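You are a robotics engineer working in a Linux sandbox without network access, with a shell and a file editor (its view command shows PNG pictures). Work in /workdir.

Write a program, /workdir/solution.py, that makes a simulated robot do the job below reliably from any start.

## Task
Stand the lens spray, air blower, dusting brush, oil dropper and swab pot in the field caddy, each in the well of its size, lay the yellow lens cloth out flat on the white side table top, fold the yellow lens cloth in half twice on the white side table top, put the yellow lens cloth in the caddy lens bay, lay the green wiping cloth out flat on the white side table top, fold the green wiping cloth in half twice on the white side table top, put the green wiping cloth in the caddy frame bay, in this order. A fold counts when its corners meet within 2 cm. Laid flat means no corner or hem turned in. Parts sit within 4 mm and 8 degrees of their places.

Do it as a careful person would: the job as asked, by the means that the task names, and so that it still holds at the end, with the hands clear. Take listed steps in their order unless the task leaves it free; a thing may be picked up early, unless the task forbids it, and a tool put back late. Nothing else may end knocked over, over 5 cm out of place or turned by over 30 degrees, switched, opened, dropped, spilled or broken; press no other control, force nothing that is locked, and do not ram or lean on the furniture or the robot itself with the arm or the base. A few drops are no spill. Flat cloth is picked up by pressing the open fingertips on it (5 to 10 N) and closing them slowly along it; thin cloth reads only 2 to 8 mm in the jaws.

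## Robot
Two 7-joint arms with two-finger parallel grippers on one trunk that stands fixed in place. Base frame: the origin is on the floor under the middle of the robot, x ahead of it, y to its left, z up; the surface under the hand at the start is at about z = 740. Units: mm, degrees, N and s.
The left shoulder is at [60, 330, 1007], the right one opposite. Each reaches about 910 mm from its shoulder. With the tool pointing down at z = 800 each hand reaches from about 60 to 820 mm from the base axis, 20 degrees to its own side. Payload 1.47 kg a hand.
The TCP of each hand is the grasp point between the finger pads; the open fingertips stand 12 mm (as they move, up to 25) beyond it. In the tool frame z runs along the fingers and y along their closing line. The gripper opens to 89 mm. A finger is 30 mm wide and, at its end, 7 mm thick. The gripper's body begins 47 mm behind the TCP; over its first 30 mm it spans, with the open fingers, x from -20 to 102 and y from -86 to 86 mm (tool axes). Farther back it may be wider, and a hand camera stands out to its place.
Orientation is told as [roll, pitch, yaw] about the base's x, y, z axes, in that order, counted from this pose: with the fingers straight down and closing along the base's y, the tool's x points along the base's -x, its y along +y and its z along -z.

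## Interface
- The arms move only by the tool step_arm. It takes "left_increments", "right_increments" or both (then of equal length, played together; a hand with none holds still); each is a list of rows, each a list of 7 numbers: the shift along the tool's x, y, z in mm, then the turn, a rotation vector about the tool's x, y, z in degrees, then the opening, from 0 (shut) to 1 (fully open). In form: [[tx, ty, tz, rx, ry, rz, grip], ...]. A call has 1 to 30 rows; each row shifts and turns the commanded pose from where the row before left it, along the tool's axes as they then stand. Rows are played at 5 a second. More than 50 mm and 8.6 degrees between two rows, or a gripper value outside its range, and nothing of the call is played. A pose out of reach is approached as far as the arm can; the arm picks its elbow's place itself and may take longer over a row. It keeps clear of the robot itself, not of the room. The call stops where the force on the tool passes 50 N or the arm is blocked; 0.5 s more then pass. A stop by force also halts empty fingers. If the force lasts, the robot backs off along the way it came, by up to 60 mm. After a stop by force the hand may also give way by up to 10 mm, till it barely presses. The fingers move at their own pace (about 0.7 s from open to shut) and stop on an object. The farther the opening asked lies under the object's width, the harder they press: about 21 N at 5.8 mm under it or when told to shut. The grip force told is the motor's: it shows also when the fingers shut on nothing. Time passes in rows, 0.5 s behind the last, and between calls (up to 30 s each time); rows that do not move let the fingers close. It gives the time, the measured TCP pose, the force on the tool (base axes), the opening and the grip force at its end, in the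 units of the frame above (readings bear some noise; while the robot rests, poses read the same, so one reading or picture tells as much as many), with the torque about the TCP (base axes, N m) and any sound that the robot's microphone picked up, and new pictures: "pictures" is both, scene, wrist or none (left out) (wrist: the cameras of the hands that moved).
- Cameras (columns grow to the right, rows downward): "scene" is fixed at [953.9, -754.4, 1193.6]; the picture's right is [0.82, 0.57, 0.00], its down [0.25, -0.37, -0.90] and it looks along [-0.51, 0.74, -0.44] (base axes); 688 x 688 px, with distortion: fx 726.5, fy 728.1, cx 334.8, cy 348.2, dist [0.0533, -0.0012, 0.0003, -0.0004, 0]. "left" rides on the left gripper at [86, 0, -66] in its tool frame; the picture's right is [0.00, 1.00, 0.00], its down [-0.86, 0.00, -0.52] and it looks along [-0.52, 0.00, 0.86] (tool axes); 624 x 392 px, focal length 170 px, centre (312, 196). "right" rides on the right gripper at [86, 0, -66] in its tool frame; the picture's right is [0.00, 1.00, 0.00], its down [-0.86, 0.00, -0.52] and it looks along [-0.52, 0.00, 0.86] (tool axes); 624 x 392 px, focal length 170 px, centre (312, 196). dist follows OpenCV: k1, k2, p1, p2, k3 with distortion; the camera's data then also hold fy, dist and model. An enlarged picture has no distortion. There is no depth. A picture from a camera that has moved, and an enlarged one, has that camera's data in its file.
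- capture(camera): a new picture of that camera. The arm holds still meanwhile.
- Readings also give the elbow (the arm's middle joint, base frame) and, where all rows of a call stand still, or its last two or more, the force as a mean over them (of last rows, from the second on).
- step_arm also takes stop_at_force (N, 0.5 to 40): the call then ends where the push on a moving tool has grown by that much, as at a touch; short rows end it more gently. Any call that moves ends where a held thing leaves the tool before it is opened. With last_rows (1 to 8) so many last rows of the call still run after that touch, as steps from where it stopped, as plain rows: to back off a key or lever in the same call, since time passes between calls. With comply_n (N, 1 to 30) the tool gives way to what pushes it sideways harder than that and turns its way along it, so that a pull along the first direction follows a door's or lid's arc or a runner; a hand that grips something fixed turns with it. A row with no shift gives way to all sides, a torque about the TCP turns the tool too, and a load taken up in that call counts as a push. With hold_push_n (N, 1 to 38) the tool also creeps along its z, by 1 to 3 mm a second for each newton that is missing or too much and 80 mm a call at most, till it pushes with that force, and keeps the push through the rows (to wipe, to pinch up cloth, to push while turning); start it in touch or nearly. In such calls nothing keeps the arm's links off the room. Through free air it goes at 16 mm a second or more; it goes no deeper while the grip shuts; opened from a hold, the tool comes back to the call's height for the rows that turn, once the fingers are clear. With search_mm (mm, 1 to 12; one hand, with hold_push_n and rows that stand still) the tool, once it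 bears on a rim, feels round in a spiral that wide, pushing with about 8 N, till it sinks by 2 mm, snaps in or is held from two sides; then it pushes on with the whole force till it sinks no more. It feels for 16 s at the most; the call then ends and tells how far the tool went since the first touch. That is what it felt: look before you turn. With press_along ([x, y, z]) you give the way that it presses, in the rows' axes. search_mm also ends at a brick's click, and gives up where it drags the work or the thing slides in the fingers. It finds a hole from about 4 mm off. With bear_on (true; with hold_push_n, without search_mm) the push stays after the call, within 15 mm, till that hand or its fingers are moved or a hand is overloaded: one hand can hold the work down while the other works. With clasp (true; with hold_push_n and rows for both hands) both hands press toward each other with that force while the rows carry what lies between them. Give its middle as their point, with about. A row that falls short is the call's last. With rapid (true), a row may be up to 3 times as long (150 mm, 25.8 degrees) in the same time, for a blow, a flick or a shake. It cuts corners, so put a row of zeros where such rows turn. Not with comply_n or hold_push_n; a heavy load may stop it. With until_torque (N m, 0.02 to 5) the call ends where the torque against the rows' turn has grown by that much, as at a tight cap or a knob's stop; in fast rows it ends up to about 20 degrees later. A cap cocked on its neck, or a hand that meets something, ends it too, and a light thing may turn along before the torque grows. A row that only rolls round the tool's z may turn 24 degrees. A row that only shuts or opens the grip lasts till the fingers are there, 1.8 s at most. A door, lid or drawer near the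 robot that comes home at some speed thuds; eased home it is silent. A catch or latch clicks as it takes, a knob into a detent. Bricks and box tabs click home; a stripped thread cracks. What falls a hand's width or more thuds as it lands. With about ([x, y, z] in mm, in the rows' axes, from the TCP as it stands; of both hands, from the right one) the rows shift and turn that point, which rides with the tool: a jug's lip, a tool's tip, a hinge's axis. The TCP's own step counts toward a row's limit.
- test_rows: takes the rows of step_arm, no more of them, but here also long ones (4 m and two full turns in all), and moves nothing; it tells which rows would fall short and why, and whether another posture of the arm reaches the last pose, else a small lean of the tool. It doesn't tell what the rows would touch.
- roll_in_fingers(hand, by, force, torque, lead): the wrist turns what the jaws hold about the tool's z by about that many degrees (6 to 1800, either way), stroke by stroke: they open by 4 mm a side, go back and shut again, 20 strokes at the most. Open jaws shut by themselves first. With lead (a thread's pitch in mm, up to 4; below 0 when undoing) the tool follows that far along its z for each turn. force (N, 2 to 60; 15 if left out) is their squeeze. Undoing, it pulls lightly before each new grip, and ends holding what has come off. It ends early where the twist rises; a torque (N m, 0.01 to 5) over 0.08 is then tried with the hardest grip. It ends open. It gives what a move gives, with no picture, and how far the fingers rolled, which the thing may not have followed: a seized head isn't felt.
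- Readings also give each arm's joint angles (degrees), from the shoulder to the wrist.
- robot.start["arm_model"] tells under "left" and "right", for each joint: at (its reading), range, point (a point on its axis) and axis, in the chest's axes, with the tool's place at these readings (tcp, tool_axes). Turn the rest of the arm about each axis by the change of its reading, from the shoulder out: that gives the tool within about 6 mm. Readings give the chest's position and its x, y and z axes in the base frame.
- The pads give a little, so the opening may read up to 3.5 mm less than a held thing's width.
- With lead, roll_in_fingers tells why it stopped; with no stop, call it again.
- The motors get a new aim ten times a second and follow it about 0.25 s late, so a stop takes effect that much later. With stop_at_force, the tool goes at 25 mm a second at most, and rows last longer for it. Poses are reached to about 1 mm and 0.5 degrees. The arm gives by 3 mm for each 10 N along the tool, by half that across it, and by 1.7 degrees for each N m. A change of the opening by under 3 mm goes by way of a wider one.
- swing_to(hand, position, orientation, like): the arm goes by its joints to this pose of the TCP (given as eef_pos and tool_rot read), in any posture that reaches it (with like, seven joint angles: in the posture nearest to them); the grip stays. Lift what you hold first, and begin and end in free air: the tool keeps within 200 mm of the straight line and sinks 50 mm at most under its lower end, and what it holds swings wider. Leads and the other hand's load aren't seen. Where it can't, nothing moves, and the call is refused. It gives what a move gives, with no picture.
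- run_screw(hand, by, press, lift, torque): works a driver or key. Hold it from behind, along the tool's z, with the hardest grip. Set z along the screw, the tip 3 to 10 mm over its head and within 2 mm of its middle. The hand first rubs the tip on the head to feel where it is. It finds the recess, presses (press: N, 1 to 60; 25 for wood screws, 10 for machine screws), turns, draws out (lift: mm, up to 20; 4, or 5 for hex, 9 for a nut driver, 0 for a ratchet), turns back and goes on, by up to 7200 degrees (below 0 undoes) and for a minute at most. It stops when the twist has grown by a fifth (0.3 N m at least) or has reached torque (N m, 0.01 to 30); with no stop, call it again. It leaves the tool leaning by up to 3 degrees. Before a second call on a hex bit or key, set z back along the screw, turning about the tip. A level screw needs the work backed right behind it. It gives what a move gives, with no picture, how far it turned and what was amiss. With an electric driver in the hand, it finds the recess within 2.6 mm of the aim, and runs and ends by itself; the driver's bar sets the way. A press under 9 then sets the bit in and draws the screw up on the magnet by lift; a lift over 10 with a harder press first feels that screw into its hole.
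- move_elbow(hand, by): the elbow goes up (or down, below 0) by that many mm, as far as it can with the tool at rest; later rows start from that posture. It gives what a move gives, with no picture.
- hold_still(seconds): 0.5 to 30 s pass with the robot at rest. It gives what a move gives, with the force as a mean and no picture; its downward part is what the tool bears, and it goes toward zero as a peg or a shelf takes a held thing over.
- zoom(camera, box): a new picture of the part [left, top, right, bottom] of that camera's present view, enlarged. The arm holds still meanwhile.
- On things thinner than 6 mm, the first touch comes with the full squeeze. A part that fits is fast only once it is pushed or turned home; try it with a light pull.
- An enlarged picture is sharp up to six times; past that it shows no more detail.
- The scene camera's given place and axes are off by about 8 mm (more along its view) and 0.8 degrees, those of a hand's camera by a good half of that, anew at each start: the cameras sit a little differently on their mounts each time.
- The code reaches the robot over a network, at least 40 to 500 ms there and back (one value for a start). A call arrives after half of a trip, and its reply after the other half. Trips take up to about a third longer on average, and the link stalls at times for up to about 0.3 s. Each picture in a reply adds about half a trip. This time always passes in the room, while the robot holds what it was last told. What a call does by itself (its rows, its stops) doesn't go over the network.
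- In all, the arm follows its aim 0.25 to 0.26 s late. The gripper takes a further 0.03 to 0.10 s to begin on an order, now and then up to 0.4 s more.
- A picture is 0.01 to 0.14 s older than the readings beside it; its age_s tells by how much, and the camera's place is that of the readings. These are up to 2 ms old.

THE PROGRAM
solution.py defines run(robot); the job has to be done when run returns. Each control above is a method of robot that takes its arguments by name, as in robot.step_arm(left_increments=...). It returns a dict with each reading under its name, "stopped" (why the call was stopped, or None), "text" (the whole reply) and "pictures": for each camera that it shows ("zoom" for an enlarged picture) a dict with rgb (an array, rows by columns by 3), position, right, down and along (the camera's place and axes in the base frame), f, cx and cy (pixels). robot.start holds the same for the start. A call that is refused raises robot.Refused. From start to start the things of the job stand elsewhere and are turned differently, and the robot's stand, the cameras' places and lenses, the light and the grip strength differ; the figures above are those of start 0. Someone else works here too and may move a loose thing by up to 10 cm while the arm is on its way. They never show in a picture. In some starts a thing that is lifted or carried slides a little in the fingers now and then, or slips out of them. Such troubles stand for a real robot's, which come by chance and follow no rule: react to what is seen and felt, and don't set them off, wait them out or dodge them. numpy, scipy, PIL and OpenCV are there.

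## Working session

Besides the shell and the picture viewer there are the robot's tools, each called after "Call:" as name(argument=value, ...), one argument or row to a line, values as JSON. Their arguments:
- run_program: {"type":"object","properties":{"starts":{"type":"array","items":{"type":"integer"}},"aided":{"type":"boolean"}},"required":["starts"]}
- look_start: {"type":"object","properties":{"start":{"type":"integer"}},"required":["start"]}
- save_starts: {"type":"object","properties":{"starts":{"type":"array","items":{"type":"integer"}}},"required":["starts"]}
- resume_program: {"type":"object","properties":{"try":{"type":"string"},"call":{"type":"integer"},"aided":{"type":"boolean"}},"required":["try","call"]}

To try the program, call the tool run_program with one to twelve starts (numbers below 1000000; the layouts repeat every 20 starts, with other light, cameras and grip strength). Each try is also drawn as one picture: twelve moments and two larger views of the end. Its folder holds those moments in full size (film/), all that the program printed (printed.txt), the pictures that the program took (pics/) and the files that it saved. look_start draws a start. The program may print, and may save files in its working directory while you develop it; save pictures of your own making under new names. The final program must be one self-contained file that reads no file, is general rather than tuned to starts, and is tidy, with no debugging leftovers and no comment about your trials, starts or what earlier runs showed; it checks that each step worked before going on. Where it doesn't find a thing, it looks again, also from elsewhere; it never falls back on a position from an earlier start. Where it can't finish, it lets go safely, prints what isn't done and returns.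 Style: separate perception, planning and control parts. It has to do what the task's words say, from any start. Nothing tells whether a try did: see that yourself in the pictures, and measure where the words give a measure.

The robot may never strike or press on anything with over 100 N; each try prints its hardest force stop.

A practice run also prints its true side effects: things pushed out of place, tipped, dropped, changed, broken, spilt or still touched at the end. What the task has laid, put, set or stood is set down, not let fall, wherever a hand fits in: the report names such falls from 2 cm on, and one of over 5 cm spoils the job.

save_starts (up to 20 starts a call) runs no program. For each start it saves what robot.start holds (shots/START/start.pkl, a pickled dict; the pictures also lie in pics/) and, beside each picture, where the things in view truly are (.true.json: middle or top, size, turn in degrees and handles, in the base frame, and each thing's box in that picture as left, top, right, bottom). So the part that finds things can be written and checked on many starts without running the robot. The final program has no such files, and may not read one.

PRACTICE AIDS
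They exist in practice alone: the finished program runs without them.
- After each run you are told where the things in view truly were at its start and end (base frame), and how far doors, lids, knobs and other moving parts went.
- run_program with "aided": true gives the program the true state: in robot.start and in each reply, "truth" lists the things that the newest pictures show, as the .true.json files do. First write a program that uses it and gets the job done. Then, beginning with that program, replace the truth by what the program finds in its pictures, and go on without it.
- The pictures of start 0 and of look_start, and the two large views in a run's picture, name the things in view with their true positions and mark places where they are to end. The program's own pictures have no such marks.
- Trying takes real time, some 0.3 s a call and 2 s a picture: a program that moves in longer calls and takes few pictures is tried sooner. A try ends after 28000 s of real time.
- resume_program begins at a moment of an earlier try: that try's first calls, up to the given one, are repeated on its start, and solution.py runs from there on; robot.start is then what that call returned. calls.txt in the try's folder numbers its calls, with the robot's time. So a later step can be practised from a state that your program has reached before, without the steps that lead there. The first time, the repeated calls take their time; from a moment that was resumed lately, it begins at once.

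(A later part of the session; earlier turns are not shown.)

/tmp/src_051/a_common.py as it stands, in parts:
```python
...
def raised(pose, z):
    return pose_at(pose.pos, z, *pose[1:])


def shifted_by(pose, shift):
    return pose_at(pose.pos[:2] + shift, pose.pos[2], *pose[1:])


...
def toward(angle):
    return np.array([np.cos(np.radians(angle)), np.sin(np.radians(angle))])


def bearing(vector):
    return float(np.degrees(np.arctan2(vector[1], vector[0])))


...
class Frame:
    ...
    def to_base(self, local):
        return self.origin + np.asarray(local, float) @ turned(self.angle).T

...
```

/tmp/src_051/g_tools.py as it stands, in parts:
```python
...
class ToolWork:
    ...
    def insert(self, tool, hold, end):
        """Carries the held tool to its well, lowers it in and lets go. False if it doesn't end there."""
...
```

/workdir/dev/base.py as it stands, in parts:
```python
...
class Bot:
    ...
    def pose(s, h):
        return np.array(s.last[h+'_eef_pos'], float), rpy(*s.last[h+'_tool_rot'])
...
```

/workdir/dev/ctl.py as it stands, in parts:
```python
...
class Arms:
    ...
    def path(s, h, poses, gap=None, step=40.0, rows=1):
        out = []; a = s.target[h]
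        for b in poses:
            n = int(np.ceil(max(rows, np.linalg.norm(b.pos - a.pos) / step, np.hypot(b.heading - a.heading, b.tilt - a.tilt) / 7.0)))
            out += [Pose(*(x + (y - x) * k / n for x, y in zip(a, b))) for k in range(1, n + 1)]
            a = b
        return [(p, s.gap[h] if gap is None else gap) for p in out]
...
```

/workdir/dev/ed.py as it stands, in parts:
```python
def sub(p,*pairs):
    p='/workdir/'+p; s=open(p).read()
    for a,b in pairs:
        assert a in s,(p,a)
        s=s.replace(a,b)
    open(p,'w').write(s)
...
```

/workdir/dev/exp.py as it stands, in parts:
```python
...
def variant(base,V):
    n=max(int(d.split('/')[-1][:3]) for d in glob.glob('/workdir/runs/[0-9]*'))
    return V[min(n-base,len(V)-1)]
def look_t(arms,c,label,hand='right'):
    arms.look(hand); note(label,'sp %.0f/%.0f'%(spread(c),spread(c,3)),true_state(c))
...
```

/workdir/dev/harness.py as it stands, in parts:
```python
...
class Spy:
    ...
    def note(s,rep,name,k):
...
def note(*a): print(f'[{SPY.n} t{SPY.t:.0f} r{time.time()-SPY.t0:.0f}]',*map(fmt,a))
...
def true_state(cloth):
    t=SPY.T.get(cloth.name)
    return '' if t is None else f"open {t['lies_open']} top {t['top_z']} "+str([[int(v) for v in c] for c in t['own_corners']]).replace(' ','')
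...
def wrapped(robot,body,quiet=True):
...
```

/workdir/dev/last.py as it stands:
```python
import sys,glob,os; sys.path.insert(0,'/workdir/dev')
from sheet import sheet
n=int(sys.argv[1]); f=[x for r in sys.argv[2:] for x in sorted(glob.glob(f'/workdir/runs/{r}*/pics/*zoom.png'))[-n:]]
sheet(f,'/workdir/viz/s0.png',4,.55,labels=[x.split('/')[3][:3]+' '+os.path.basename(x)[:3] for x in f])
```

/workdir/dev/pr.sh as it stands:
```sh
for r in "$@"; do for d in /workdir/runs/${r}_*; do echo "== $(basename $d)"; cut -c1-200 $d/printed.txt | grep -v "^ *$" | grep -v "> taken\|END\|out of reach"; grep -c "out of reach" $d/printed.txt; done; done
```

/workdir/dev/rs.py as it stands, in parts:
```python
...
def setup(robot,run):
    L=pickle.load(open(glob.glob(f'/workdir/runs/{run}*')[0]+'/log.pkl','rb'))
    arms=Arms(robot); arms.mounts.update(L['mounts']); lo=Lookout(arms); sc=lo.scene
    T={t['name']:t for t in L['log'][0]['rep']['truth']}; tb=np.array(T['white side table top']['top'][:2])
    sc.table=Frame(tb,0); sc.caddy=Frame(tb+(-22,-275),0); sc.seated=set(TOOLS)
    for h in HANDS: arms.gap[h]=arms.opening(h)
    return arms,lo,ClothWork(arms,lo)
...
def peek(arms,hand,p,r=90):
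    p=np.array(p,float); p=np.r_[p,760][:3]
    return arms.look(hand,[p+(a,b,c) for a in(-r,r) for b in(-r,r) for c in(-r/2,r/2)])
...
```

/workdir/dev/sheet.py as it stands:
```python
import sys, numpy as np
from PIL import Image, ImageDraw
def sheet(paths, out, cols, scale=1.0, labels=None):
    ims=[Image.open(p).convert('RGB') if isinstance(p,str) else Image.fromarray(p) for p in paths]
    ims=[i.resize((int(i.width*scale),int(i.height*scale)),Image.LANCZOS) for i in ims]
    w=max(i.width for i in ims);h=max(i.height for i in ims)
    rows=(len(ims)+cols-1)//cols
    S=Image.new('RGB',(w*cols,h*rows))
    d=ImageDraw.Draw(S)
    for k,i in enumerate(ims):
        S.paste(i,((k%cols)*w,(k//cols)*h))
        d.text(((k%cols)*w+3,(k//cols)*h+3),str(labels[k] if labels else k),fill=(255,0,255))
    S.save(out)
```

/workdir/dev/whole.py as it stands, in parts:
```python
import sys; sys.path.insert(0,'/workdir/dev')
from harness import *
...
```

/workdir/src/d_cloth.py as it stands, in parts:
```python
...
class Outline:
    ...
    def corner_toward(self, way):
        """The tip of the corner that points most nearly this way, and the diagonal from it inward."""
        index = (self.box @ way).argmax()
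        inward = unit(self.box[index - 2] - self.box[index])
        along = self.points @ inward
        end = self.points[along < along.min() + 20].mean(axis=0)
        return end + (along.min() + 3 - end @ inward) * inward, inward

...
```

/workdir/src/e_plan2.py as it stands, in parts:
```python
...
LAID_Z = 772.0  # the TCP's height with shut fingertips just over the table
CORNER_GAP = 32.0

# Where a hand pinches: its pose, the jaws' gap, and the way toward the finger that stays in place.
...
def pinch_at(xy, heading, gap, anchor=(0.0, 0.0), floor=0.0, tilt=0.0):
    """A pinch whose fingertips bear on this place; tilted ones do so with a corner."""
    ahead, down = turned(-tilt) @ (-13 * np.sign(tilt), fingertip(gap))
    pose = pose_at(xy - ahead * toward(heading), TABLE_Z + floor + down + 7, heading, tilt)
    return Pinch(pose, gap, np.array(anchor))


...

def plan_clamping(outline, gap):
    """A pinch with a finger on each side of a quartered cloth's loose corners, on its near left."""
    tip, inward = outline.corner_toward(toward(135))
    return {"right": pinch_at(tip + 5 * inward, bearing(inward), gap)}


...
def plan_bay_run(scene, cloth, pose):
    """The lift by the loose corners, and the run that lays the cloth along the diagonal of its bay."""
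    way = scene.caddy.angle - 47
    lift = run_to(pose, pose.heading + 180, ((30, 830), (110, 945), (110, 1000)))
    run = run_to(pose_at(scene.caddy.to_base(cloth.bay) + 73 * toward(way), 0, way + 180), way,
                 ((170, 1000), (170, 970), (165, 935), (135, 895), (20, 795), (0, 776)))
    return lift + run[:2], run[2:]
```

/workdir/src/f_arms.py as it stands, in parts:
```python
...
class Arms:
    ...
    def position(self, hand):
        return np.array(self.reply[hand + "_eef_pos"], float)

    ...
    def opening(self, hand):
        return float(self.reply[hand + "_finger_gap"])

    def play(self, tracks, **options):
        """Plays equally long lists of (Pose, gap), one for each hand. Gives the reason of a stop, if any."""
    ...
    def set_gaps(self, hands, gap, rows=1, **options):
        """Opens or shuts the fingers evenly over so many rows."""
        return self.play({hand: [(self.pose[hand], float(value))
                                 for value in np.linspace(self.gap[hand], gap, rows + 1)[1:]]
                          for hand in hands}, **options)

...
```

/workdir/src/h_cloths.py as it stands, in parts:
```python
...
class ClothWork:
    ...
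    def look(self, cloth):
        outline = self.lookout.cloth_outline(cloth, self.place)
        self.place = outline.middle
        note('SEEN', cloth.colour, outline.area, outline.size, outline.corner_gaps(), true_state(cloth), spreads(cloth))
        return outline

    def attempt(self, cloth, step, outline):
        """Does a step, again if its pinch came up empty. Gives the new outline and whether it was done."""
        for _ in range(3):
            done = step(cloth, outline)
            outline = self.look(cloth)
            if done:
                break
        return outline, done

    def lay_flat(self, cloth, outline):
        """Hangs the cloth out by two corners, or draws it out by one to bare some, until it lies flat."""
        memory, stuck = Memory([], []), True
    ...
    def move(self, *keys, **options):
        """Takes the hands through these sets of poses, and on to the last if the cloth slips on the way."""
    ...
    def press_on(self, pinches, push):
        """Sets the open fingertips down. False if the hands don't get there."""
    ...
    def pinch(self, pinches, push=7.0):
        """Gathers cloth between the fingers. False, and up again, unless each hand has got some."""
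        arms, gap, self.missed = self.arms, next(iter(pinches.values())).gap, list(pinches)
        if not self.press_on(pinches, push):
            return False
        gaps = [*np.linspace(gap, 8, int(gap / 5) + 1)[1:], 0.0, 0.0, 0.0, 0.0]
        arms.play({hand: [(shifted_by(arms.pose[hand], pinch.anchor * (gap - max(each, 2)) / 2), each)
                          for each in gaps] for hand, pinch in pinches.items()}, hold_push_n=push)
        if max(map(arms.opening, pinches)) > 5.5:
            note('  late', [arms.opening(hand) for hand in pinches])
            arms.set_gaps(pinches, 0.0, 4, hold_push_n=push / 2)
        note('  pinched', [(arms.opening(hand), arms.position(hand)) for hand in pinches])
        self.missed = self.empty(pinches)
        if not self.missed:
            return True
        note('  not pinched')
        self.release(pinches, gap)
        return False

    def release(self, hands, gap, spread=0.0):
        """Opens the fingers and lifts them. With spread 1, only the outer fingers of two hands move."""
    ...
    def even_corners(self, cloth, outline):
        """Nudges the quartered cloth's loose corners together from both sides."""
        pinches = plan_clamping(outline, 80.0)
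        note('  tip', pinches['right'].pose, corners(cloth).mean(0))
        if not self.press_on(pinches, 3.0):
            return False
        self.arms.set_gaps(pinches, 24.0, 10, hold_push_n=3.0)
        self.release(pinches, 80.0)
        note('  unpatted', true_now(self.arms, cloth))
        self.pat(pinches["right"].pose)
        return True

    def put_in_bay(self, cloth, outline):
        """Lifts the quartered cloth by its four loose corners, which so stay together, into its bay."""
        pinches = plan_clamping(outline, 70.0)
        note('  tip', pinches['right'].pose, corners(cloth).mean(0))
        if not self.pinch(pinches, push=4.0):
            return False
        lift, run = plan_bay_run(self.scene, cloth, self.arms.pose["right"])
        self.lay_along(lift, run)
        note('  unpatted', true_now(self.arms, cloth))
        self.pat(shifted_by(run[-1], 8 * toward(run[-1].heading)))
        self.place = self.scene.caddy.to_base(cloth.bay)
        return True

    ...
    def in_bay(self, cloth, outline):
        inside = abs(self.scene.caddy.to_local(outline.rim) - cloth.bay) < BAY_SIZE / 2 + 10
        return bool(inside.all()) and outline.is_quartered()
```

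Call:
resume_program(
  try="051_start148",
  call=169,
  aided=true,
)

```text
start 148: the program ran to its end; ended at 472 s after 71 calls; force stops 0; side effects: none; picture: runs/063_start148/film.png
truly, at the start (base frame, mm): dusting brush middle [279.0, -21.0, 785.0], turned -9.0 degrees; lens spray middle [399.0, 25.0, 790.0], turned -123.0 degrees; oil dropper middle [564.0, 3.0, 772.0], turned 16.0 degrees; air blower middle [466.0, -20.0, 799.0], turned 77.0 degrees; swab pot middle [322.0, 143.0, 780.0], turned 116.0 degrees; yellow lens cloth middle [367.0, 313.0, 755.0], its own corners [[290.0, 347.0, 741.0], [341.0, 320.0, 741.0], [447.0, 216.0, 741.0], [305.0, 314.0, 760.0]], 27% lying open; white side table top top [510.0, 99.0, 740.0], turned -90.0 degrees; caddy lens bay top [344.0, -177.0, 744.0], turned -90.0 degrees; green wiping cloth middle [514.0, 323.0, 757.0], its own corners [[548.0, 371.0, 741.0], [571.0, 303.0, 742.0], [555.0, 306.0, 780.0], [421.0, 348.0, 741.0]], 26% lying open; caddy frame bay top [509.0, -177.0, 744.0], turned -90.0 degrees; field caddy middle [488.0, -177.0, 757.0], turned -90.0 degrees; stub aerial middle [445.0, -349.0, 795.0], turned -90.0 degrees; stub aerial middle [445.0, -393.0, 795.0], turned -90.0 degrees; green key cap middle [283.0, -365.0, 775.0], turned -90.0 degrees; bench scale middle [595.0, -385.0, 769.0], turned -90.0 degrees; round cell middle [385.0, -415.0, 781.0], turned -90.0 degrees
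truly, at the end (base frame, mm): dusting brush middle [616.0, -118.0, 789.0], turned -32.0 degrees; lens spray middle [615.0, -177.0, 793.0], turned -152.0 degrees; oil dropper middle [617.0, -237.0, 776.0], turned -8.0 degrees; air blower middle [681.0, -135.0, 803.0], turned 58.0 degrees; swab pot middle [681.0, -221.0, 784.0], turned 49.0 degrees; yellow lens cloth middle [327.0, -169.0, 764.0], its own corners [[401.0, -239.0, 745.0], [397.0, -232.0, 745.0], [397.0, -223.0, 745.0], [317.0, -157.0, 745.0]], 20% lying open; white side table top top [510.0, 99.0, 740.0], turned -90.0 degrees; caddy lens bay top [344.0, -179.0, 744.0], turned -90.0 degrees; green wiping cloth middle [514.0, 323.0, 757.0], its own corners [[548.0, 371.0, 741.0], [571.0, 303.0, 742.0], [555.0, 306.0, 780.0], [421.0, 348.0, 741.0]], 26% lying open; caddy frame bay top [509.0, -178.0, 744.0], turned -90.0 degrees; green key cap middle [283.0, -365.0, 775.0], turned -90.0 degrees; stub aerial middle [445.0, -349.0, 795.0], turned -90.0 degrees; red key cap middle [283.0, -415.0, 775.0], turned -90.0 degrees; round cell middle [333.0, -415.0, 781.0], turned -90.0 degrees; field caddy middle [488.0, -178.0, 757.0], turned -90.0 degrees; round cell middle [385.0, -415.0, 781.0], turned -90.0 degrees
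```

```bash
cd /workdir; sh dev/pr.sh 063; python3 dev/last.py 8 063
```

```text
== 063_start148
[2 t315 r2] SEEN yellow 60269 [250.5,254.0] [5.8,6.5,4.6,7.0] open 0.94 top 752.0 [[322,191,741],[343,-49,744],[586,-42,741],[568,206,741]] 
[6 t334 r34]   pinched ((1.70 [352.3,72.1,766.1]) (2.10 [568.6,87.2,765.8]))
[8 t338 r44]   hangs [[98,235,-158],[121,167,-157],[105,170,-119],[-28,212,-158]]
[9 t341 r53]   release ((1.70 [341.6,-62.8,767.6]) (2.10 [557.2,-63.3,767.1]))
[13 t352 r72] SEEN yellow 31481 [129.1,255.0] [3.8,1.6,2.0,3.1] open 0.49 top 751.0 [[321,49,742],[322,44,741],[571,58,741],[566,55,743]] PAIRS 6
[13 t352 r72] STEP halve True True
[17 t368 r111]   pinched ((4.00 [448.0,38.9,770.1]) (2.90 [452.0,-50.8,768.7]))
[25 t377 r152]   hangs [[-13,57,-125],[-3,52,-128],[0,57,-133],[2,55,-119]]
[27 t381 r172]   lean left 2.62 44.02 42.59 False
[29 t385 r195]   release ((4.00 [424.5,48.4,774.1]) (2.90 [426.6,-43.3,773.3]))
[33 t393 r217] SEEN yellow 16183 [128.0,132.0] [0.0,0.0,3.7,6.2] open 0.25 top 766.0 [[323,58,742],[328,59,741],[329,65,741],[348,69,741]] SP 27/27
[33 t393 r217] STEP quarter True True
[33 t393 r217]   tip ([335.9,55.7,762.4] -45.88 0.00 0.00) [332.0,62.8,741.2]
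[40 t410 r249]   release ((23.40 [336.9,55.1,765.2]))
[43 t413 r256]   unpatted SP 12/13
[50 t423 r278] SEEN yellow 15827 [127.7,128.8] [0.0,3.3,3.4,1.7] open 0.26 top 766.0 [[327,59,744],[328,58,742],[325,60,741],[338,60,741]] SP 13/13
[50 t423 r278] STEP even_corners True True
[50 t423 r278]   tip ([334.3,52.1,765.5] -43.51 0.00 0.00) [329.5,59.2,742.0]
  [58] STOP: stopped in row 3 (right hand): the held thing left the tool; the commanded pose is now the measured one
[58 t436 r289]   late (56.00)
[59 t439 r297]   pinched ((3.00 [334.0,52.2,765.0]))
[62 t453 r352]   release ((2.30 [394.5,-229.4,776.2]))
[65 t461 r368]   unpatted 
[69 t470 r382]   untwist [-5.9,-65.5,39.1,159.3,33.8,72.4,7.5]
[71 t472 r384] SEEN yellow 13602 [106.5,179.9] [20.4,10.9,22.6,27.4] open 0.2 top 819.0 [[401,-239,745],[397,-232,745],[397,-223,745],[317,-157,745]] 
[71 t472 r384] STEP put_in_bay True False
0
```

View /workdir/viz/s0.png

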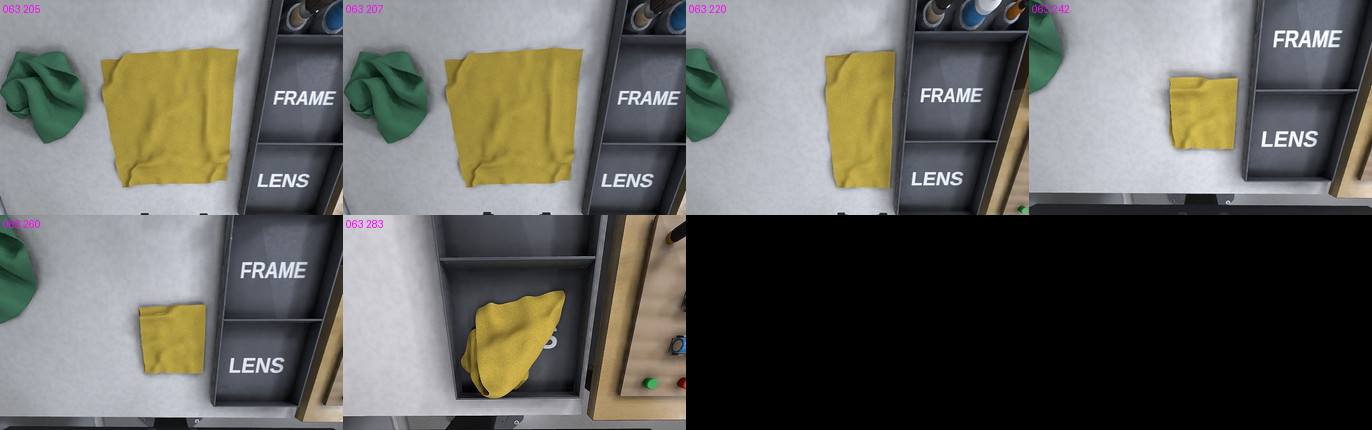

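```bash
cd /workdir; cat > /tmp/e1.py <<'E'
import sys; sys.path.insert(0,'/workdir/dev')
from ed import *
sub('src/h_cloths.py',('''        gaps = [*np.linspace(gap, 8, int(gap / 5) + 1)[1:], 0.0, 0.0, 0.0, 0.0]
        arms.play({hand: [(shifted_by(arms.pose[hand], pinch.anchor * (gap - max(each, 2)) / 2), each)
                          for each in gaps] for hand, pinch in pinches.items()}, hold_push_n=push)
        if max(map(arms.opening, pinches)) > 5.5:
            note('  late', [arms.opening(hand) for hand in pinches])
            arms.set_gaps(pinches, 0.0, 4, hold_push_n=push / 2)
''','''        for _ in range(3):
            wide = max(map(arms.opening, pinches))
            gaps = [*np.linspace(wide, 8, int(wide / 5))[1:], 0.0, 0.0, 0.0, 0.0]
            arms.play({hand: [(shifted_by(arms.pose[hand], pinch.anchor * (wide - max(each, 2)) / 2), each)
                              for each in gaps] for hand, pinch in pinches.items()}, hold_push_n=push)
            if max(map(arms.opening, pinches)) < 6.0:
                break
            note('  late', [arms.opening(hand) for hand in pinches])
'''.replace('int(wide / 5))','int(wide / 5) + 1)')),
('plan_clamping(outline, 80.0)','plan_clamping(outline, 80.0, 5.0)'),
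('plan_clamping(outline, 70.0)','plan_clamping(outline, 76.0, CLAMP_DEPTH)'))
sub('src/e_plan2.py',('def plan_clamping(outline, gap):','def plan_clamping(outline, gap, depth):'),('tip + 5 * inward','tip + depth * inward'),('CORNER_GAP = 32.0','CORNER_GAP = 32.0\nCLAMP_DEPTH = 12.0'))
E
python3 /tmp/e1.py; cat > solution.py <<'E'
import sys; sys.path.insert(0,'/workdir/dev')
from lab2 import *
def body(robot):
    lib.CLAMP_DEPTH=variant(64,[12.,5.,18.])
    arms,lo,w=setup(robot,'051_start148'); c=CLOTHS[0]; w.place=np.array([390.,0]); o=w.look(c)
    o,done=w.attempt(c,w.put_in_bay,o); note('STEP',done,w.in_bay(c,o))
def run(robot): wrapped(robot,body)
E
```

```text
(no output)
```

Call:
resume_program(
  try="063_start148",
  call=219,
  aided=true,
)

```text
start 148: the program ran to its end; ended at 470 s after 22 calls; force stops 0; side effects: none; picture: runs/064_start148/film.png
truly, at the start (base frame, mm): dusting brush middle [279.0, -21.0, 785.0], turned -9.0 degrees; lens spray middle [399.0, 25.0, 790.0], turned -123.0 degrees; oil dropper middle [564.0, 3.0, 772.0], turned 16.0 degrees; air blower middle [466.0, -20.0, 799.0], turned 77.0 degrees; swab pot middle [322.0, 143.0, 780.0], turned 116.0 degrees; yellow lens cloth middle [367.0, 313.0, 755.0], its own corners [[290.0, 347.0, 741.0], [341.0, 320.0, 741.0], [447.0, 216.0, 741.0], [305.0, 314.0, 760.0]], 27% lying open; white side table top top [510.0, 99.0, 740.0], turned -90.0 degrees; caddy lens bay top [344.0, -177.0, 744.0], turned -90.0 degrees; green wiping cloth middle [514.0, 323.0, 757.0], its own corners [[548.0, 371.0, 741.0], [571.0, 303.0, 742.0], [555.0, 306.0, 780.0], [421.0, 348.0, 741.0]], 26% lying open; caddy frame bay top [509.0, -177.0, 744.0], turned -90.0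 degrees; field caddy middle [488.0, -177.0, 757.0], turned -90.0 degrees; stub aerial middle [445.0, -349.0, 795.0], turned -90.0 degrees; stub aerial middle [445.0, -393.0, 795.0], turned -90.0 degrees; green key cap middle [283.0, -365.0, 775.0], turned -90.0 degrees; bench scale middle [595.0, -385.0, 769.0], turned -90.0 degrees; round cell middle [385.0, -415.0, 781.0], turned -90.0 degrees
truly, at the end (base frame, mm): dusting brush middle [616.0, -118.0, 789.0], turned -32.0 degrees; lens spray middle [615.0, -177.0, 793.0], turned -152.0 degrees; oil dropper middle [617.0, -237.0, 776.0], turned -8.0 degrees; air blower middle [681.0, -135.0, 803.0], turned 58.0 degrees; swab pot middle [681.0, -221.0, 784.0], turned 49.0 degrees; yellow lens cloth middle [340.0, -163.0, 762.0], its own corners [[396.0, -247.0, 745.0], [386.0, -242.0, 745.0], [390.0, -235.0, 745.0], [312.0, -146.0, 745.0]], 22% lying open; white side table top top [510.0, 99.0, 740.0], turned -90.0 degrees; caddy lens bay top [344.0, -179.0, 744.0], turned -90.0 degrees; green wiping cloth middle [514.0, 323.0, 757.0], its own corners [[548.0, 371.0, 741.0], [571.0, 303.0, 742.0], [555.0, 306.0, 780.0], [421.0, 348.0, 741.0]], 26% lying open; caddy frame bay top [509.0, -178.0, 744.0], turned -90.0 degrees; green key cap middle [283.0, -365.0, 775.0], turned -90.0 degrees; stub aerial middle [445.0, -349.0, 795.0], turned -90.0 degrees; red key cap middle [283.0, -415.0, 775.0], turned -90.0 degrees; round cell middle [333.0, -415.0, 781.0], turned -90.0 degrees; field caddy middle [488.0, -178.0, 757.0], turned -90.0 degrees; round cell middle [385.0, -415.0, 781.0], turned -90.0 degrees
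```

Call:
resume_program(
  try="063_start148",
  call=219,
  aided=true,
)

```text
start 148: the program ran to its end; ended at 477 s after 22 calls; force stops 0; side effects: none; picture: runs/065_start148/film.png
truly, at the start (base frame, mm): dusting brush middle [279.0, -21.0, 785.0], turned -9.0 degrees; lens spray middle [399.0, 25.0, 790.0], turned -123.0 degrees; oil dropper middle [564.0, 3.0, 772.0], turned 16.0 degrees; air blower middle [466.0, -20.0, 799.0], turned 77.0 degrees; swab pot middle [322.0, 143.0, 780.0], turned 116.0 degrees; yellow lens cloth middle [367.0, 313.0, 755.0], its own corners [[290.0, 347.0, 741.0], [341.0, 320.0, 741.0], [447.0, 216.0, 741.0], [305.0, 314.0, 760.0]], 27% lying open; white side table top top [510.0, 99.0, 740.0], turned -90.0 degrees; caddy lens bay top [344.0, -177.0, 744.0], turned -90.0 degrees; green wiping cloth middle [514.0, 323.0, 757.0], its own corners [[548.0, 371.0, 741.0], [571.0, 303.0, 742.0], [555.0, 306.0, 780.0], [421.0, 348.0, 741.0]], 26% lying open; caddy frame bay top [509.0, -177.0, 744.0], turned -90.0 degrees; field caddy middle [488.0, -177.0, 757.0], turned -90.0 degrees; stub aerial middle [445.0, -349.0, 795.0], turned -90.0 degrees; stub aerial middle [445.0, -393.0, 795.0], turned -90.0 degrees; green key cap middle [283.0, -365.0, 775.0], turned -90.0 degrees; bench scale middle [595.0, -385.0, 769.0], turned -90.0 degrees; round cell middle [385.0, -415.0, 781.0], turned -90.0 degrees
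truly, at the end (base frame, mm): dusting brush middle [616.0, -118.0, 789.0], turned -32.0 degrees; lens spray middle [615.0, -177.0, 793.0], turned -152.0 degrees; oil dropper middle [617.0, -237.0, 776.0], turned -8.0 degrees; air blower middle [681.0, -135.0, 803.0], turned 58.0 degrees; swab pot middle [681.0, -221.0, 784.0], turned 49.0 degrees; yellow lens cloth middle [332.0, -165.0, 767.0], its own corners [[401.0, -236.0, 745.0], [397.0, -231.0, 745.0], [395.0, -221.0, 745.0], [310.0, -161.0, 745.0]], 20% lying open; white side table top top [510.0, 99.0, 740.0], turned -90.0 degrees; caddy lens bay top [344.0, -179.0, 744.0], turned -90.0 degrees; green wiping cloth middle [514.0, 323.0, 757.0], its own corners [[548.0, 371.0, 741.0], [571.0, 303.0, 742.0], [555.0, 306.0, 780.0], [421.0, 348.0, 741.0]], 26% lying open; caddy frame bay top [509.0, -178.0, 744.0], turned -90.0 degrees; green key cap middle [283.0, -365.0, 775.0], turned -90.0 degrees; stub aerial middle [445.0, -349.0, 795.0], turned -90.0 degrees; red key cap middle [283.0, -415.0, 775.0], turned -90.0 degrees; round cell middle [333.0, -415.0, 781.0], turned -90.0 degrees; field caddy middle [488.0, -178.0, 757.0], turned -90.0 degrees; round cell middle [385.0, -415.0, 781.0], turned -90.0 degrees
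```

```bash
cd /workdir; sh dev/pr.sh 064 065; python3 dev/last.py 2 064 065
```

```text
== 064_start148
[2 t424 r2] SEEN yellow 15853 [128.2,128.8] [0.0,2.2,2.7,1.6] open 0.26 top 766.0 [[327,59,744],[328,58,742],[325,60,741],[338,60,741]] SP 13/13
[2 t424 r2]   tip ([340.0,46.8,763.7] -42.90 0.00 0.00) [329.5,59.2,742.0]
[10 t442 r27]   pinched ((3.00 [339.7,48.3,764.8]))
[13 t456 r76]   release ((3.00 [394.2,-229.7,775.9]))
[16 t458 r82]   unpatted 
[20 t468 r96]   untwist [-6.7,-66.9,39.5,159.4,34.5,73.5,6.7]
[22 t469 r99] SEEN yellow 14890 [123.4,172.1] [25.9,0.0,14.5,25.1] open 0.22 top 794.0 [[396,-247,745],[386,-242,745],[390,-235,745],[312,-146,745]] 
[22 t469 r99] STEP True False
0
== 065_start148
[2 t424 r2] SEEN yellow 15838 [128.2,128.9] [0.0,3.1,3.1,1.4] open 0.26 top 766.0 [[327,59,744],[328,58,742],[325,60,741],[338,60,741]] SP 13/13
[2 t424 r2]   tip ([334.1,51.8,763.7] -43.06 0.00 0.00) [329.5,59.2,742.0]
[10 t443 r28]   pinched ((3.20 [333.6,53.1,764.8]))
[13 t458 r80]   release ((2.90 [394.7,-229.8,776.1]))
[16 t465 r96]   unpatted 
[20 t475 r109]   untwist [-6.0,-67.0,38.8,159.9,34.2,73.3,6.5]
[22 t476 r111] SEEN yellow 13498 [114.8,172.3] [28.6,0.0,20.3,21.7] open 0.2 top 815.0 [[401,-236,745],[397,-231,745],[395,-221,745],[310,-161,745]] 
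[22 t476 r111] STEP True False
0
```

View /workdir/viz/s0.png

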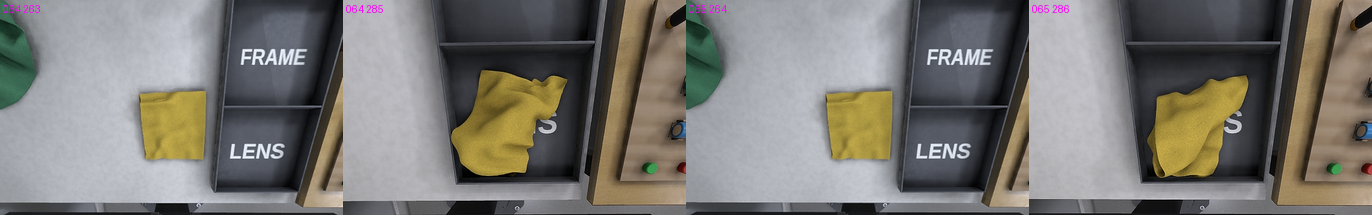

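```bash
cd /workdir; cat > solution.py <<'E'
import sys; sys.path.insert(0,'/workdir/dev')
from lab2 import *
def body(robot):
    push=variant(66,[4.,9.])
    arms,lo,w=setup(robot,'051_start148'); c=CLOTHS[0]; w.place=np.array([390.,0]); o=w.look(c)
    P=plan_clamping(o,76.,10.); p=P['right'].pose; at=np.r_[p.pos[:2],748]
    def pk(l): peek(arms,'right',np.r_[p.pos[:2],arms.position('right')[2]-18],40); note(l,arms.opening('right'),arms.position('right'),true_state(c))
    w.press_on(P,push); pk('pressed')
    for a,b in ((76,45),(45,22),(22,0)):
        arms.play({'right':[(arms.pose['right'],g) for g in [*np.linspace(a,b,7)[1:],b,b]]},hold_push_n=push); pk('gap %d'%b)
    q=arms.pose['right']
    for b,z in ((3,780),(15,810),(50,860)):
        arms.go('right',raised(shifted_by(q,b*toward(q.heading)),z),step=20,rest=1); pk('z %d'%z)
def run(robot): wrapped(robot,body)
E
```

```text
(no output)
```

Call:
resume_program(
  try="063_start148",
  call=219,
  aided=true,
)

```text
start 148: the program ran to its end; ended at 449 s after 22 calls; force stops 0; side effects: lens cloth is still touched; picture: runs/066_start148/film.png
truly, at the start (base frame, mm): dusting brush middle [279.0, -21.0, 785.0], turned -9.0 degrees; lens spray middle [399.0, 25.0, 790.0], turned -123.0 degrees; oil dropper middle [564.0, 3.0, 772.0], turned 16.0 degrees; air blower middle [466.0, -20.0, 799.0], turned 77.0 degrees; swab pot middle [322.0, 143.0, 780.0], turned 116.0 degrees; yellow lens cloth middle [367.0, 313.0, 755.0], its own corners [[290.0, 347.0, 741.0], [341.0, 320.0, 741.0], [447.0, 216.0, 741.0], [305.0, 314.0, 760.0]], 27% lying open; white side table top top [510.0, 99.0, 740.0], turned -90.0 degrees; caddy lens bay top [344.0, -177.0, 744.0], turned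 -90.0 degrees; green wiping cloth middle [514.0, 323.0, 757.0], its own corners [[548.0, 371.0, 741.0], [571.0, 303.0, 742.0], [555.0, 306.0, 780.0], [421.0, 348.0, 741.0]], 26% lying open; caddy frame bay top [509.0, -177.0, 744.0], turned -90.0 degrees; field caddy middle [488.0, -177.0, 757.0], turned -90.0 degrees; stub aerial middle [445.0, -349.0, 795.0], turned -90.0 degrees; stub aerial middle [445.0, -393.0, 795.0], turned -90.0 degrees; green key cap middle [283.0, -365.0, 775.0], turned -90.0 degrees; bench scale middle [595.0, -385.0, 769.0], turned -90.0 degrees; round cell middle [385.0, -415.0, 781.0], turned -90.0 degrees
truly, at the end (base frame, mm): dusting brush middle [616.0, -118.0, 789.0], turned -32.0 degrees; lens spray middle [615.0, -177.0, 793.0], turned -152.0 degrees; oil dropper middle [617.0, -237.0, 776.0], turned -8.0 degrees; air blower middle [681.0, -135.0, 803.0], turned 58.0 degrees; swab pot middle [681.0, -221.0, 784.0], turned 49.0 degrees; yellow lens cloth middle [410.0, -16.0, 805.0], its own corners [[366.0, 24.0, 863.0], [368.0, 20.0, 842.0], [367.0, 21.0, 836.0], [373.0, 11.0, 827.0]], 15% lying open; white side table top top [510.0, 99.0, 740.0], turned -90.0 degrees; caddy lens bay top [344.0, -179.0, 744.0], turned -90.0 degrees; green wiping cloth middle [514.0, 323.0, 757.0], its own corners [[548.0, 371.0, 741.0], [571.0, 303.0, 742.0], [555.0, 306.0, 780.0], [421.0, 348.0, 741.0]], 26% lying open; caddy frame bay top [509.0, -178.0, 744.0], turned -90.0 degrees; field caddy middle [488.0, -178.0, 757.0], turned -90.0 degrees; stub aerial middle [445.0, -349.0, 795.0], turned -90.0 degrees; green key cap middle [283.0, -365.0, 775.0], turned -90.0 degrees; stub aerial middle [445.0, -393.0, 795.0], turned -90.0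 degrees; round cell middle [385.0, -415.0, 781.0], turned -90.0 degrees; round cell middle [333.0, -415.0, 781.0], turned -90.0 degrees
```

Call:
resume_program(
  try="063_start148",
  call=219,
  aided=true,
)

```text
start 148: the program ran to its end; ended at 449 s after 22 calls; force stops 0; side effects: lens cloth is still touched; picture: runs/067_start148/film.png
truly, at the start (base frame, mm): dusting brush middle [279.0, -21.0, 785.0], turned -9.0 degrees; lens spray middle [399.0, 25.0, 790.0], turned -123.0 degrees; oil dropper middle [564.0, 3.0, 772.0], turned 16.0 degrees; air blower middle [466.0, -20.0, 799.0], turned 77.0 degrees; swab pot middle [322.0, 143.0, 780.0], turned 116.0 degrees; yellow lens cloth middle [367.0, 313.0, 755.0], its own corners [[290.0, 347.0, 741.0], [341.0, 320.0, 741.0], [447.0, 216.0, 741.0], [305.0, 314.0, 760.0]], 27% lying open; white side table top top [510.0, 99.0, 740.0], turned -90.0 degrees; caddy lens bay top [344.0, -177.0, 744.0], turned -90.0 degrees; green wiping cloth middle [514.0, 323.0, 757.0], its own corners [[548.0, 371.0, 741.0], [571.0, 303.0, 742.0], [555.0, 306.0, 780.0], [421.0, 348.0, 741.0]], 26% lying open; caddy frame bay top [509.0, -177.0, 744.0], turned -90.0 degrees; field caddy middle [488.0, -177.0, 757.0], turned -90.0 degrees; stub aerial middle [445.0, -349.0, 795.0], turned -90.0 degrees; stub aerial middle [445.0, -393.0, 795.0], turned -90.0 degrees; green key cap middle [283.0, -365.0, 775.0], turned -90.0 degrees; bench scale middle [595.0, -385.0, 769.0], turned -90.0 degrees; round cell middle [385.0, -415.0, 781.0], turned -90.0 degrees
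truly, at the end (base frame, mm): dusting brush middle [616.0, -118.0, 789.0], turned -32.0 degrees; lens spray middle [615.0, -177.0, 793.0], turned -152.0 degrees; oil dropper middle [617.0, -237.0, 776.0], turned -8.0 degrees; air blower middle [681.0, -135.0, 803.0], turned 58.0 degrees; swab pot middle [681.0, -221.0, 784.0], turned 49.0 degrees; yellow lens cloth middle [404.0, -8.0, 794.0], its own corners [[365.0, 24.0, 862.0], [368.0, 20.0, 843.0], [367.0, 20.0, 838.0], [348.0, 73.0, 741.0]], 21% lying open; white side table top top [510.0, 99.0, 740.0], turned -90.0 degrees; caddy lens bay top [344.0, -179.0, 744.0], turned -90.0 degrees; green wiping cloth middle [514.0, 323.0, 757.0], its own corners [[548.0, 371.0, 741.0], [571.0, 303.0, 742.0], [555.0, 306.0, 780.0], [421.0, 348.0, 741.0]], 26% lying open; caddy frame bay top [509.0, -178.0, 744.0], turned -90.0 degrees; field caddy middle [488.0, -178.0, 757.0], turned -90.0 degrees; stub aerial middle [445.0, -349.0, 795.0], turned -90.0 degrees; green key cap middle [283.0, -365.0, 775.0], turned -90.0 degrees; stub aerial middle [445.0, -393.0, 795.0], turned -90.0 degrees; round cell middle [385.0, -415.0, 781.0], turned -90.0 degrees; round cell middle [333.0, -415.0, 781.0], turned -90.0 degrees
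```

```bash
cd /workdir; sh dev/pr.sh 066 067; python3 dev/last.py 8 066 067
```

```text
== 066_start148
[2 t424 r3] SEEN yellow 15838 [128.2,128.9] [0.0,3.1,3.1,1.4] open 0.26 top 766.0 [[327,59,744],[328,58,742],[325,60,741],[338,60,741]] SP 13/13
[10 t436 r21] pressed 75.70 [337.0,50.1,759.9] open 0.26 top 766.0 [[327,59,744],[328,58,742],[325,60,741],[338,60,741]]
[12 t439 r35] gap 45 44.20 [337.5,50.2,763.6] open 0.24 top 767.0 [[326,56,757],[329,56,752],[324,55,745],[336,55,741]]
[14 t442 r46] gap 22 20.60 [337.7,50.1,765.3] open 0.23 top 768.0 [[332,60,765],[334,55,757],[330,56,744],[335,48,741]]
[16 t445 r58] gap 0 3.70 [337.5,49.8,764.9] open 0.21 top 770.0 [[330,58,769],[332,54,749],[331,55,743],[335,50,740]]
[18 t446 r64] z 780 3.70 [338.0,46.6,778.5] open 0.21 top 783.0 [[331,55,783],[332,51,763],[331,52,757],[338,41,747]]
[20 t447 r71] z 810 3.70 [348.8,39.5,809.5] open 0.18 top 814.0 [[341,48,814],[343,44,794],[342,45,788],[349,34,778]]
[22 t449 r83] z 860 3.70 [373.3,16.1,858.0] open 0.15 top 863.0 [[366,24,863],[368,20,842],[367,21,836],[373,11,827]]
0
== 067_start148
[2 t424 r3] SEEN yellow 15838 [128.2,128.9] [0.0,3.1,3.1,1.4] open 0.26 top 766.0 [[327,59,744],[328,58,742],[325,60,741],[338,60,741]] SP 13/13
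[10 t436 r23] pressed 77.30 [337.0,50.3,756.4] open 0.26 top 766.0 [[327,59,744],[328,58,742],[325,60,741],[338,60,741]]
[12 t439 r36] gap 45 43.90 [337.2,51.0,763.7] open 0.24 top 766.0 [[327,57,757],[330,57,752],[324,56,745],[337,56,741]]
[14 t442 r52] gap 22 22.00 [337.2,50.4,765.1] open 0.23 top 769.0 [[332,60,766],[334,56,756],[327,53,744],[335,49,741]]
[16 t444 r69] gap 0 3.00 [337.3,49.9,764.6] open 0.21 top 770.0 [[329,58,769],[332,54,749],[331,54,744],[335,50,740]]
[18 t446 r77] z 780 3.00 [338.7,46.4,778.1] open 0.22 top 783.0 [[331,55,782],[334,50,763],[333,51,758],[340,49,742]]
[20 t447 r85] z 810 3.00 [348.2,39.6,808.0] open 0.2 top 813.0 [[341,48,812],[343,44,793],[343,44,788],[348,46,780]]
[22 t448 r95] z 860 3.00 [373.2,16.0,858.0] open 0.21 top 863.0 [[365,24,862],[368,20,843],[367,20,838],[348,73,741]]
0
```

View /workdir/viz/s0.png

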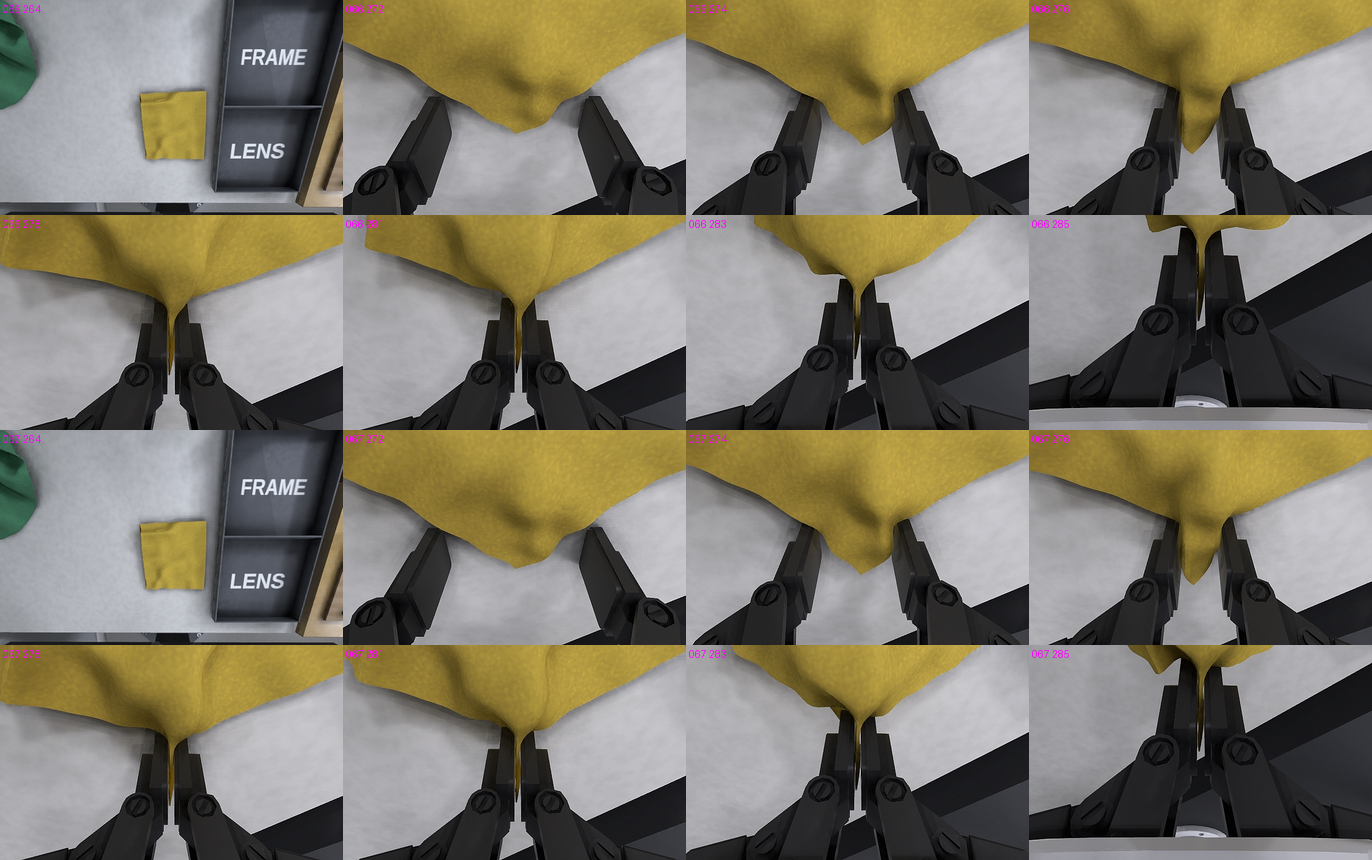

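```bash
cd /workdir; cat >> dev/lab2.py <<'E'
def clamp_carry(w,c,o,depth,gap,tilt,push):
    arms=w.arms; tip,inward=o.corner_toward(toward(135))
    if not w.pinch({'right':pinch_at(tip+depth*inward,bearing(inward),gap,tilt=tilt)},push=push): return
    look_t(arms,c,'pinched'); p=arms.pose['right']; lift,run=plan_bay_run(w.scene,c,p._replace(tilt=0.))
    back=lambda q:shifted_by(q,-max(depth-12,0)*toward(w.scene.caddy.angle-47))
    run=[back(q) for q in run]
    w.move(*({'right':q} for q in lift),rest=3); look_t(arms,c,'hang')
    w.move(*({'right':q} for q in run),step=32); w.release(['right'],18.); look_t(arms,c,'unpatted')
    w.pat(shifted_by(run[-1],8*toward(run[-1].heading))); w.place=w.scene.caddy.to_base(c.bay); return w.look(c)
E
cat > solution.py <<'E'
import sys; sys.path.insert(0,'/workdir/dev')
from lab2 import *
def body(robot):
    v=variant(68,[(22,88.,0,4.),(36,56.,25,6.),(24,72.,25,5.)])
    arms,lo,w=setup(robot,'051_start148'); c=CLOTHS[0]; w.place=np.array([390.,0]); o=w.look(c); note(v)
    clamp_carry(w,c,o,*v)
def run(robot): wrapped(robot,body)
E
```

```text
(no output)
```

Call:
resume_program(
  try="063_start148",
  call=219,
  aided=true,
)

```text
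start 148: the program ran to its end; ended at 476 s after 24 calls; force stops 0; side effects: none; picture: runs/068_start148/film.png
truly, at the start (base frame, mm): dusting brush middle [279.0, -21.0, 785.0], turned -9.0 degrees; lens spray middle [399.0, 25.0, 790.0], turned -123.0 degrees; oil dropper middle [564.0, 3.0, 772.0], turned 16.0 degrees; air blower middle [466.0, -20.0, 799.0], turned 77.0 degrees; swab pot middle [322.0, 143.0, 780.0], turned 116.0 degrees; yellow lens cloth middle [367.0, 313.0, 755.0], its own corners [[290.0, 347.0, 741.0], [341.0, 320.0, 741.0], [447.0, 216.0, 741.0], [305.0, 314.0, 760.0]], 27% lying open; white side table top top [510.0, 99.0, 740.0], turned -90.0 degrees; caddy lens bay top [344.0, -177.0, 744.0], turned -90.0 degrees; green wiping cloth middle [514.0, 323.0, 757.0], its own corners [[548.0, 371.0, 741.0], [571.0, 303.0, 742.0], [555.0, 306.0, 780.0], [421.0, 348.0, 741.0]], 26% lying open; caddy frame bay top [509.0, -177.0, 744.0], turned -90.0 degrees; field caddy middle [488.0, -177.0, 757.0], turned -90.0 degrees; stub aerial middle [445.0, -349.0, 795.0], turned -90.0 degrees; stub aerial middle [445.0, -393.0, 795.0], turned -90.0 degrees; green key cap middle [283.0, -365.0, 775.0], turned -90.0 degrees; bench scale middle [595.0, -385.0, 769.0], turned -90.0 degrees; round cell middle [385.0, -415.0, 781.0], turned -90.0 degrees
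truly, at the end (base frame, mm): dusting brush middle [616.0, -118.0, 789.0], turned -32.0 degrees; lens spray middle [615.0, -177.0, 793.0], turned -152.0 degrees; oil dropper middle [617.0, -237.0, 776.0], turned -8.0 degrees; air blower middle [681.0, -135.0, 803.0], turned 58.0 degrees; swab pot middle [681.0, -221.0, 784.0], turned 49.0 degrees; yellow lens cloth middle [334.0, -185.0, 753.0], its own corners [[400.0, -243.0, 751.0], [393.0, -234.0, 744.0], [401.0, -229.0, 747.0], [396.0, -204.0, 749.0]], 22% lying open; white side table top top [510.0, 99.0, 740.0], turned -90.0 degrees; caddy lens bay top [344.0, -179.0, 744.0], turned -90.0 degrees; green wiping cloth middle [514.0, 323.0, 757.0], its own corners [[548.0, 371.0, 741.0], [571.0, 303.0, 742.0], [555.0, 306.0, 780.0], [421.0, 348.0, 741.0]], 26% lying open; caddy frame bay top [509.0, -178.0, 744.0], turned -90.0 degrees; green key cap middle [283.0, -365.0, 775.0], turned -90.0 degrees; stub aerial middle [445.0, -349.0, 795.0], turned -90.0 degrees; red key cap middle [283.0, -415.0, 775.0], turned -90.0 degrees; round cell middle [333.0, -415.0, 781.0], turned -90.0 degrees; field caddy middle [488.0, -178.0, 757.0], turned -90.0 degrees; round cell middle [385.0, -415.0, 781.0], turned -90.0 degrees
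```

Call:
resume_program(
  try="063_start148",
  call=219,
  aided=true,
)

```text
start 148: the program ran to its end; ended at 471 s after 24 calls; force stops 0; side effects: none; picture: runs/069_start148/film.png
truly, at the start (base frame, mm): dusting brush middle [279.0, -21.0, 785.0], turned -9.0 degrees; lens spray middle [399.0, 25.0, 790.0], turned -123.0 degrees; oil dropper middle [564.0, 3.0, 772.0], turned 16.0 degrees; air blower middle [466.0, -20.0, 799.0], turned 77.0 degrees; swab pot middle [322.0, 143.0, 780.0], turned 116.0 degrees; yellow lens cloth middle [367.0, 313.0, 755.0], its own corners [[290.0, 347.0, 741.0], [341.0, 320.0, 741.0], [447.0, 216.0, 741.0], [305.0, 314.0, 760.0]], 27% lying open; white side table top top [510.0, 99.0, 740.0], turned -90.0 degrees; caddy lens bay top [344.0, -177.0, 744.0], turned -90.0 degrees; green wiping cloth middle [514.0, 323.0, 757.0], its own corners [[548.0, 371.0, 741.0], [571.0, 303.0, 742.0], [555.0, 306.0, 780.0], [421.0, 348.0, 741.0]], 26% lying open; caddy frame bay top [509.0, -177.0, 744.0], turned -90.0 degrees; field caddy middle [488.0, -177.0, 757.0], turned -90.0 degrees; stub aerial middle [445.0, -349.0, 795.0], turned -90.0 degrees; stub aerial middle [445.0, -393.0, 795.0], turned -90.0 degrees; green key cap middle [283.0, -365.0, 775.0], turned -90.0 degrees; bench scale middle [595.0, -385.0, 769.0], turned -90.0 degrees; round cell middle [385.0, -415.0, 781.0], turned -90.0 degrees
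truly, at the end (base frame, mm): dusting brush middle [616.0, -118.0, 789.0], turned -32.0 degrees; lens spray middle [615.0, -177.0, 793.0], turned -152.0 degrees; oil dropper middle [617.0, -237.0, 776.0], turned -8.0 degrees; air blower middle [681.0, -135.0, 803.0], turned 58.0 degrees; swab pot middle [681.0, -221.0, 784.0], turned 49.0 degrees; yellow lens cloth middle [352.0, -189.0, 754.0], its own corners [[398.0, -251.0, 782.0], [415.0, -253.0, 766.0], [414.0, -251.0, 752.0], [351.0, -224.0, 745.0]], 24% lying open; white side table top top [510.0, 99.0, 740.0], turned -90.0 degrees; caddy lens bay top [344.0, -179.0, 744.0], turned -90.0 degrees; green wiping cloth middle [514.0, 323.0, 757.0], its own corners [[548.0, 371.0, 741.0], [571.0, 303.0, 742.0], [555.0, 306.0, 780.0], [421.0, 348.0, 741.0]], 26% lying open; caddy frame bay top [509.0, -178.0, 744.0], turned -90.0 degrees; green key cap middle [283.0, -365.0, 775.0], turned -90.0 degrees; stub aerial middle [445.0, -349.0, 795.0], turned -90.0 degrees; red key cap middle [283.0, -415.0, 775.0], turned -90.0 degrees; round cell middle [333.0, -415.0, 781.0], turned -90.0 degrees; field caddy middle [488.0, -178.0, 757.0], turned -90.0 degrees; round cell middle [385.0, -415.0, 781.0], turned -90.0 degrees
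```

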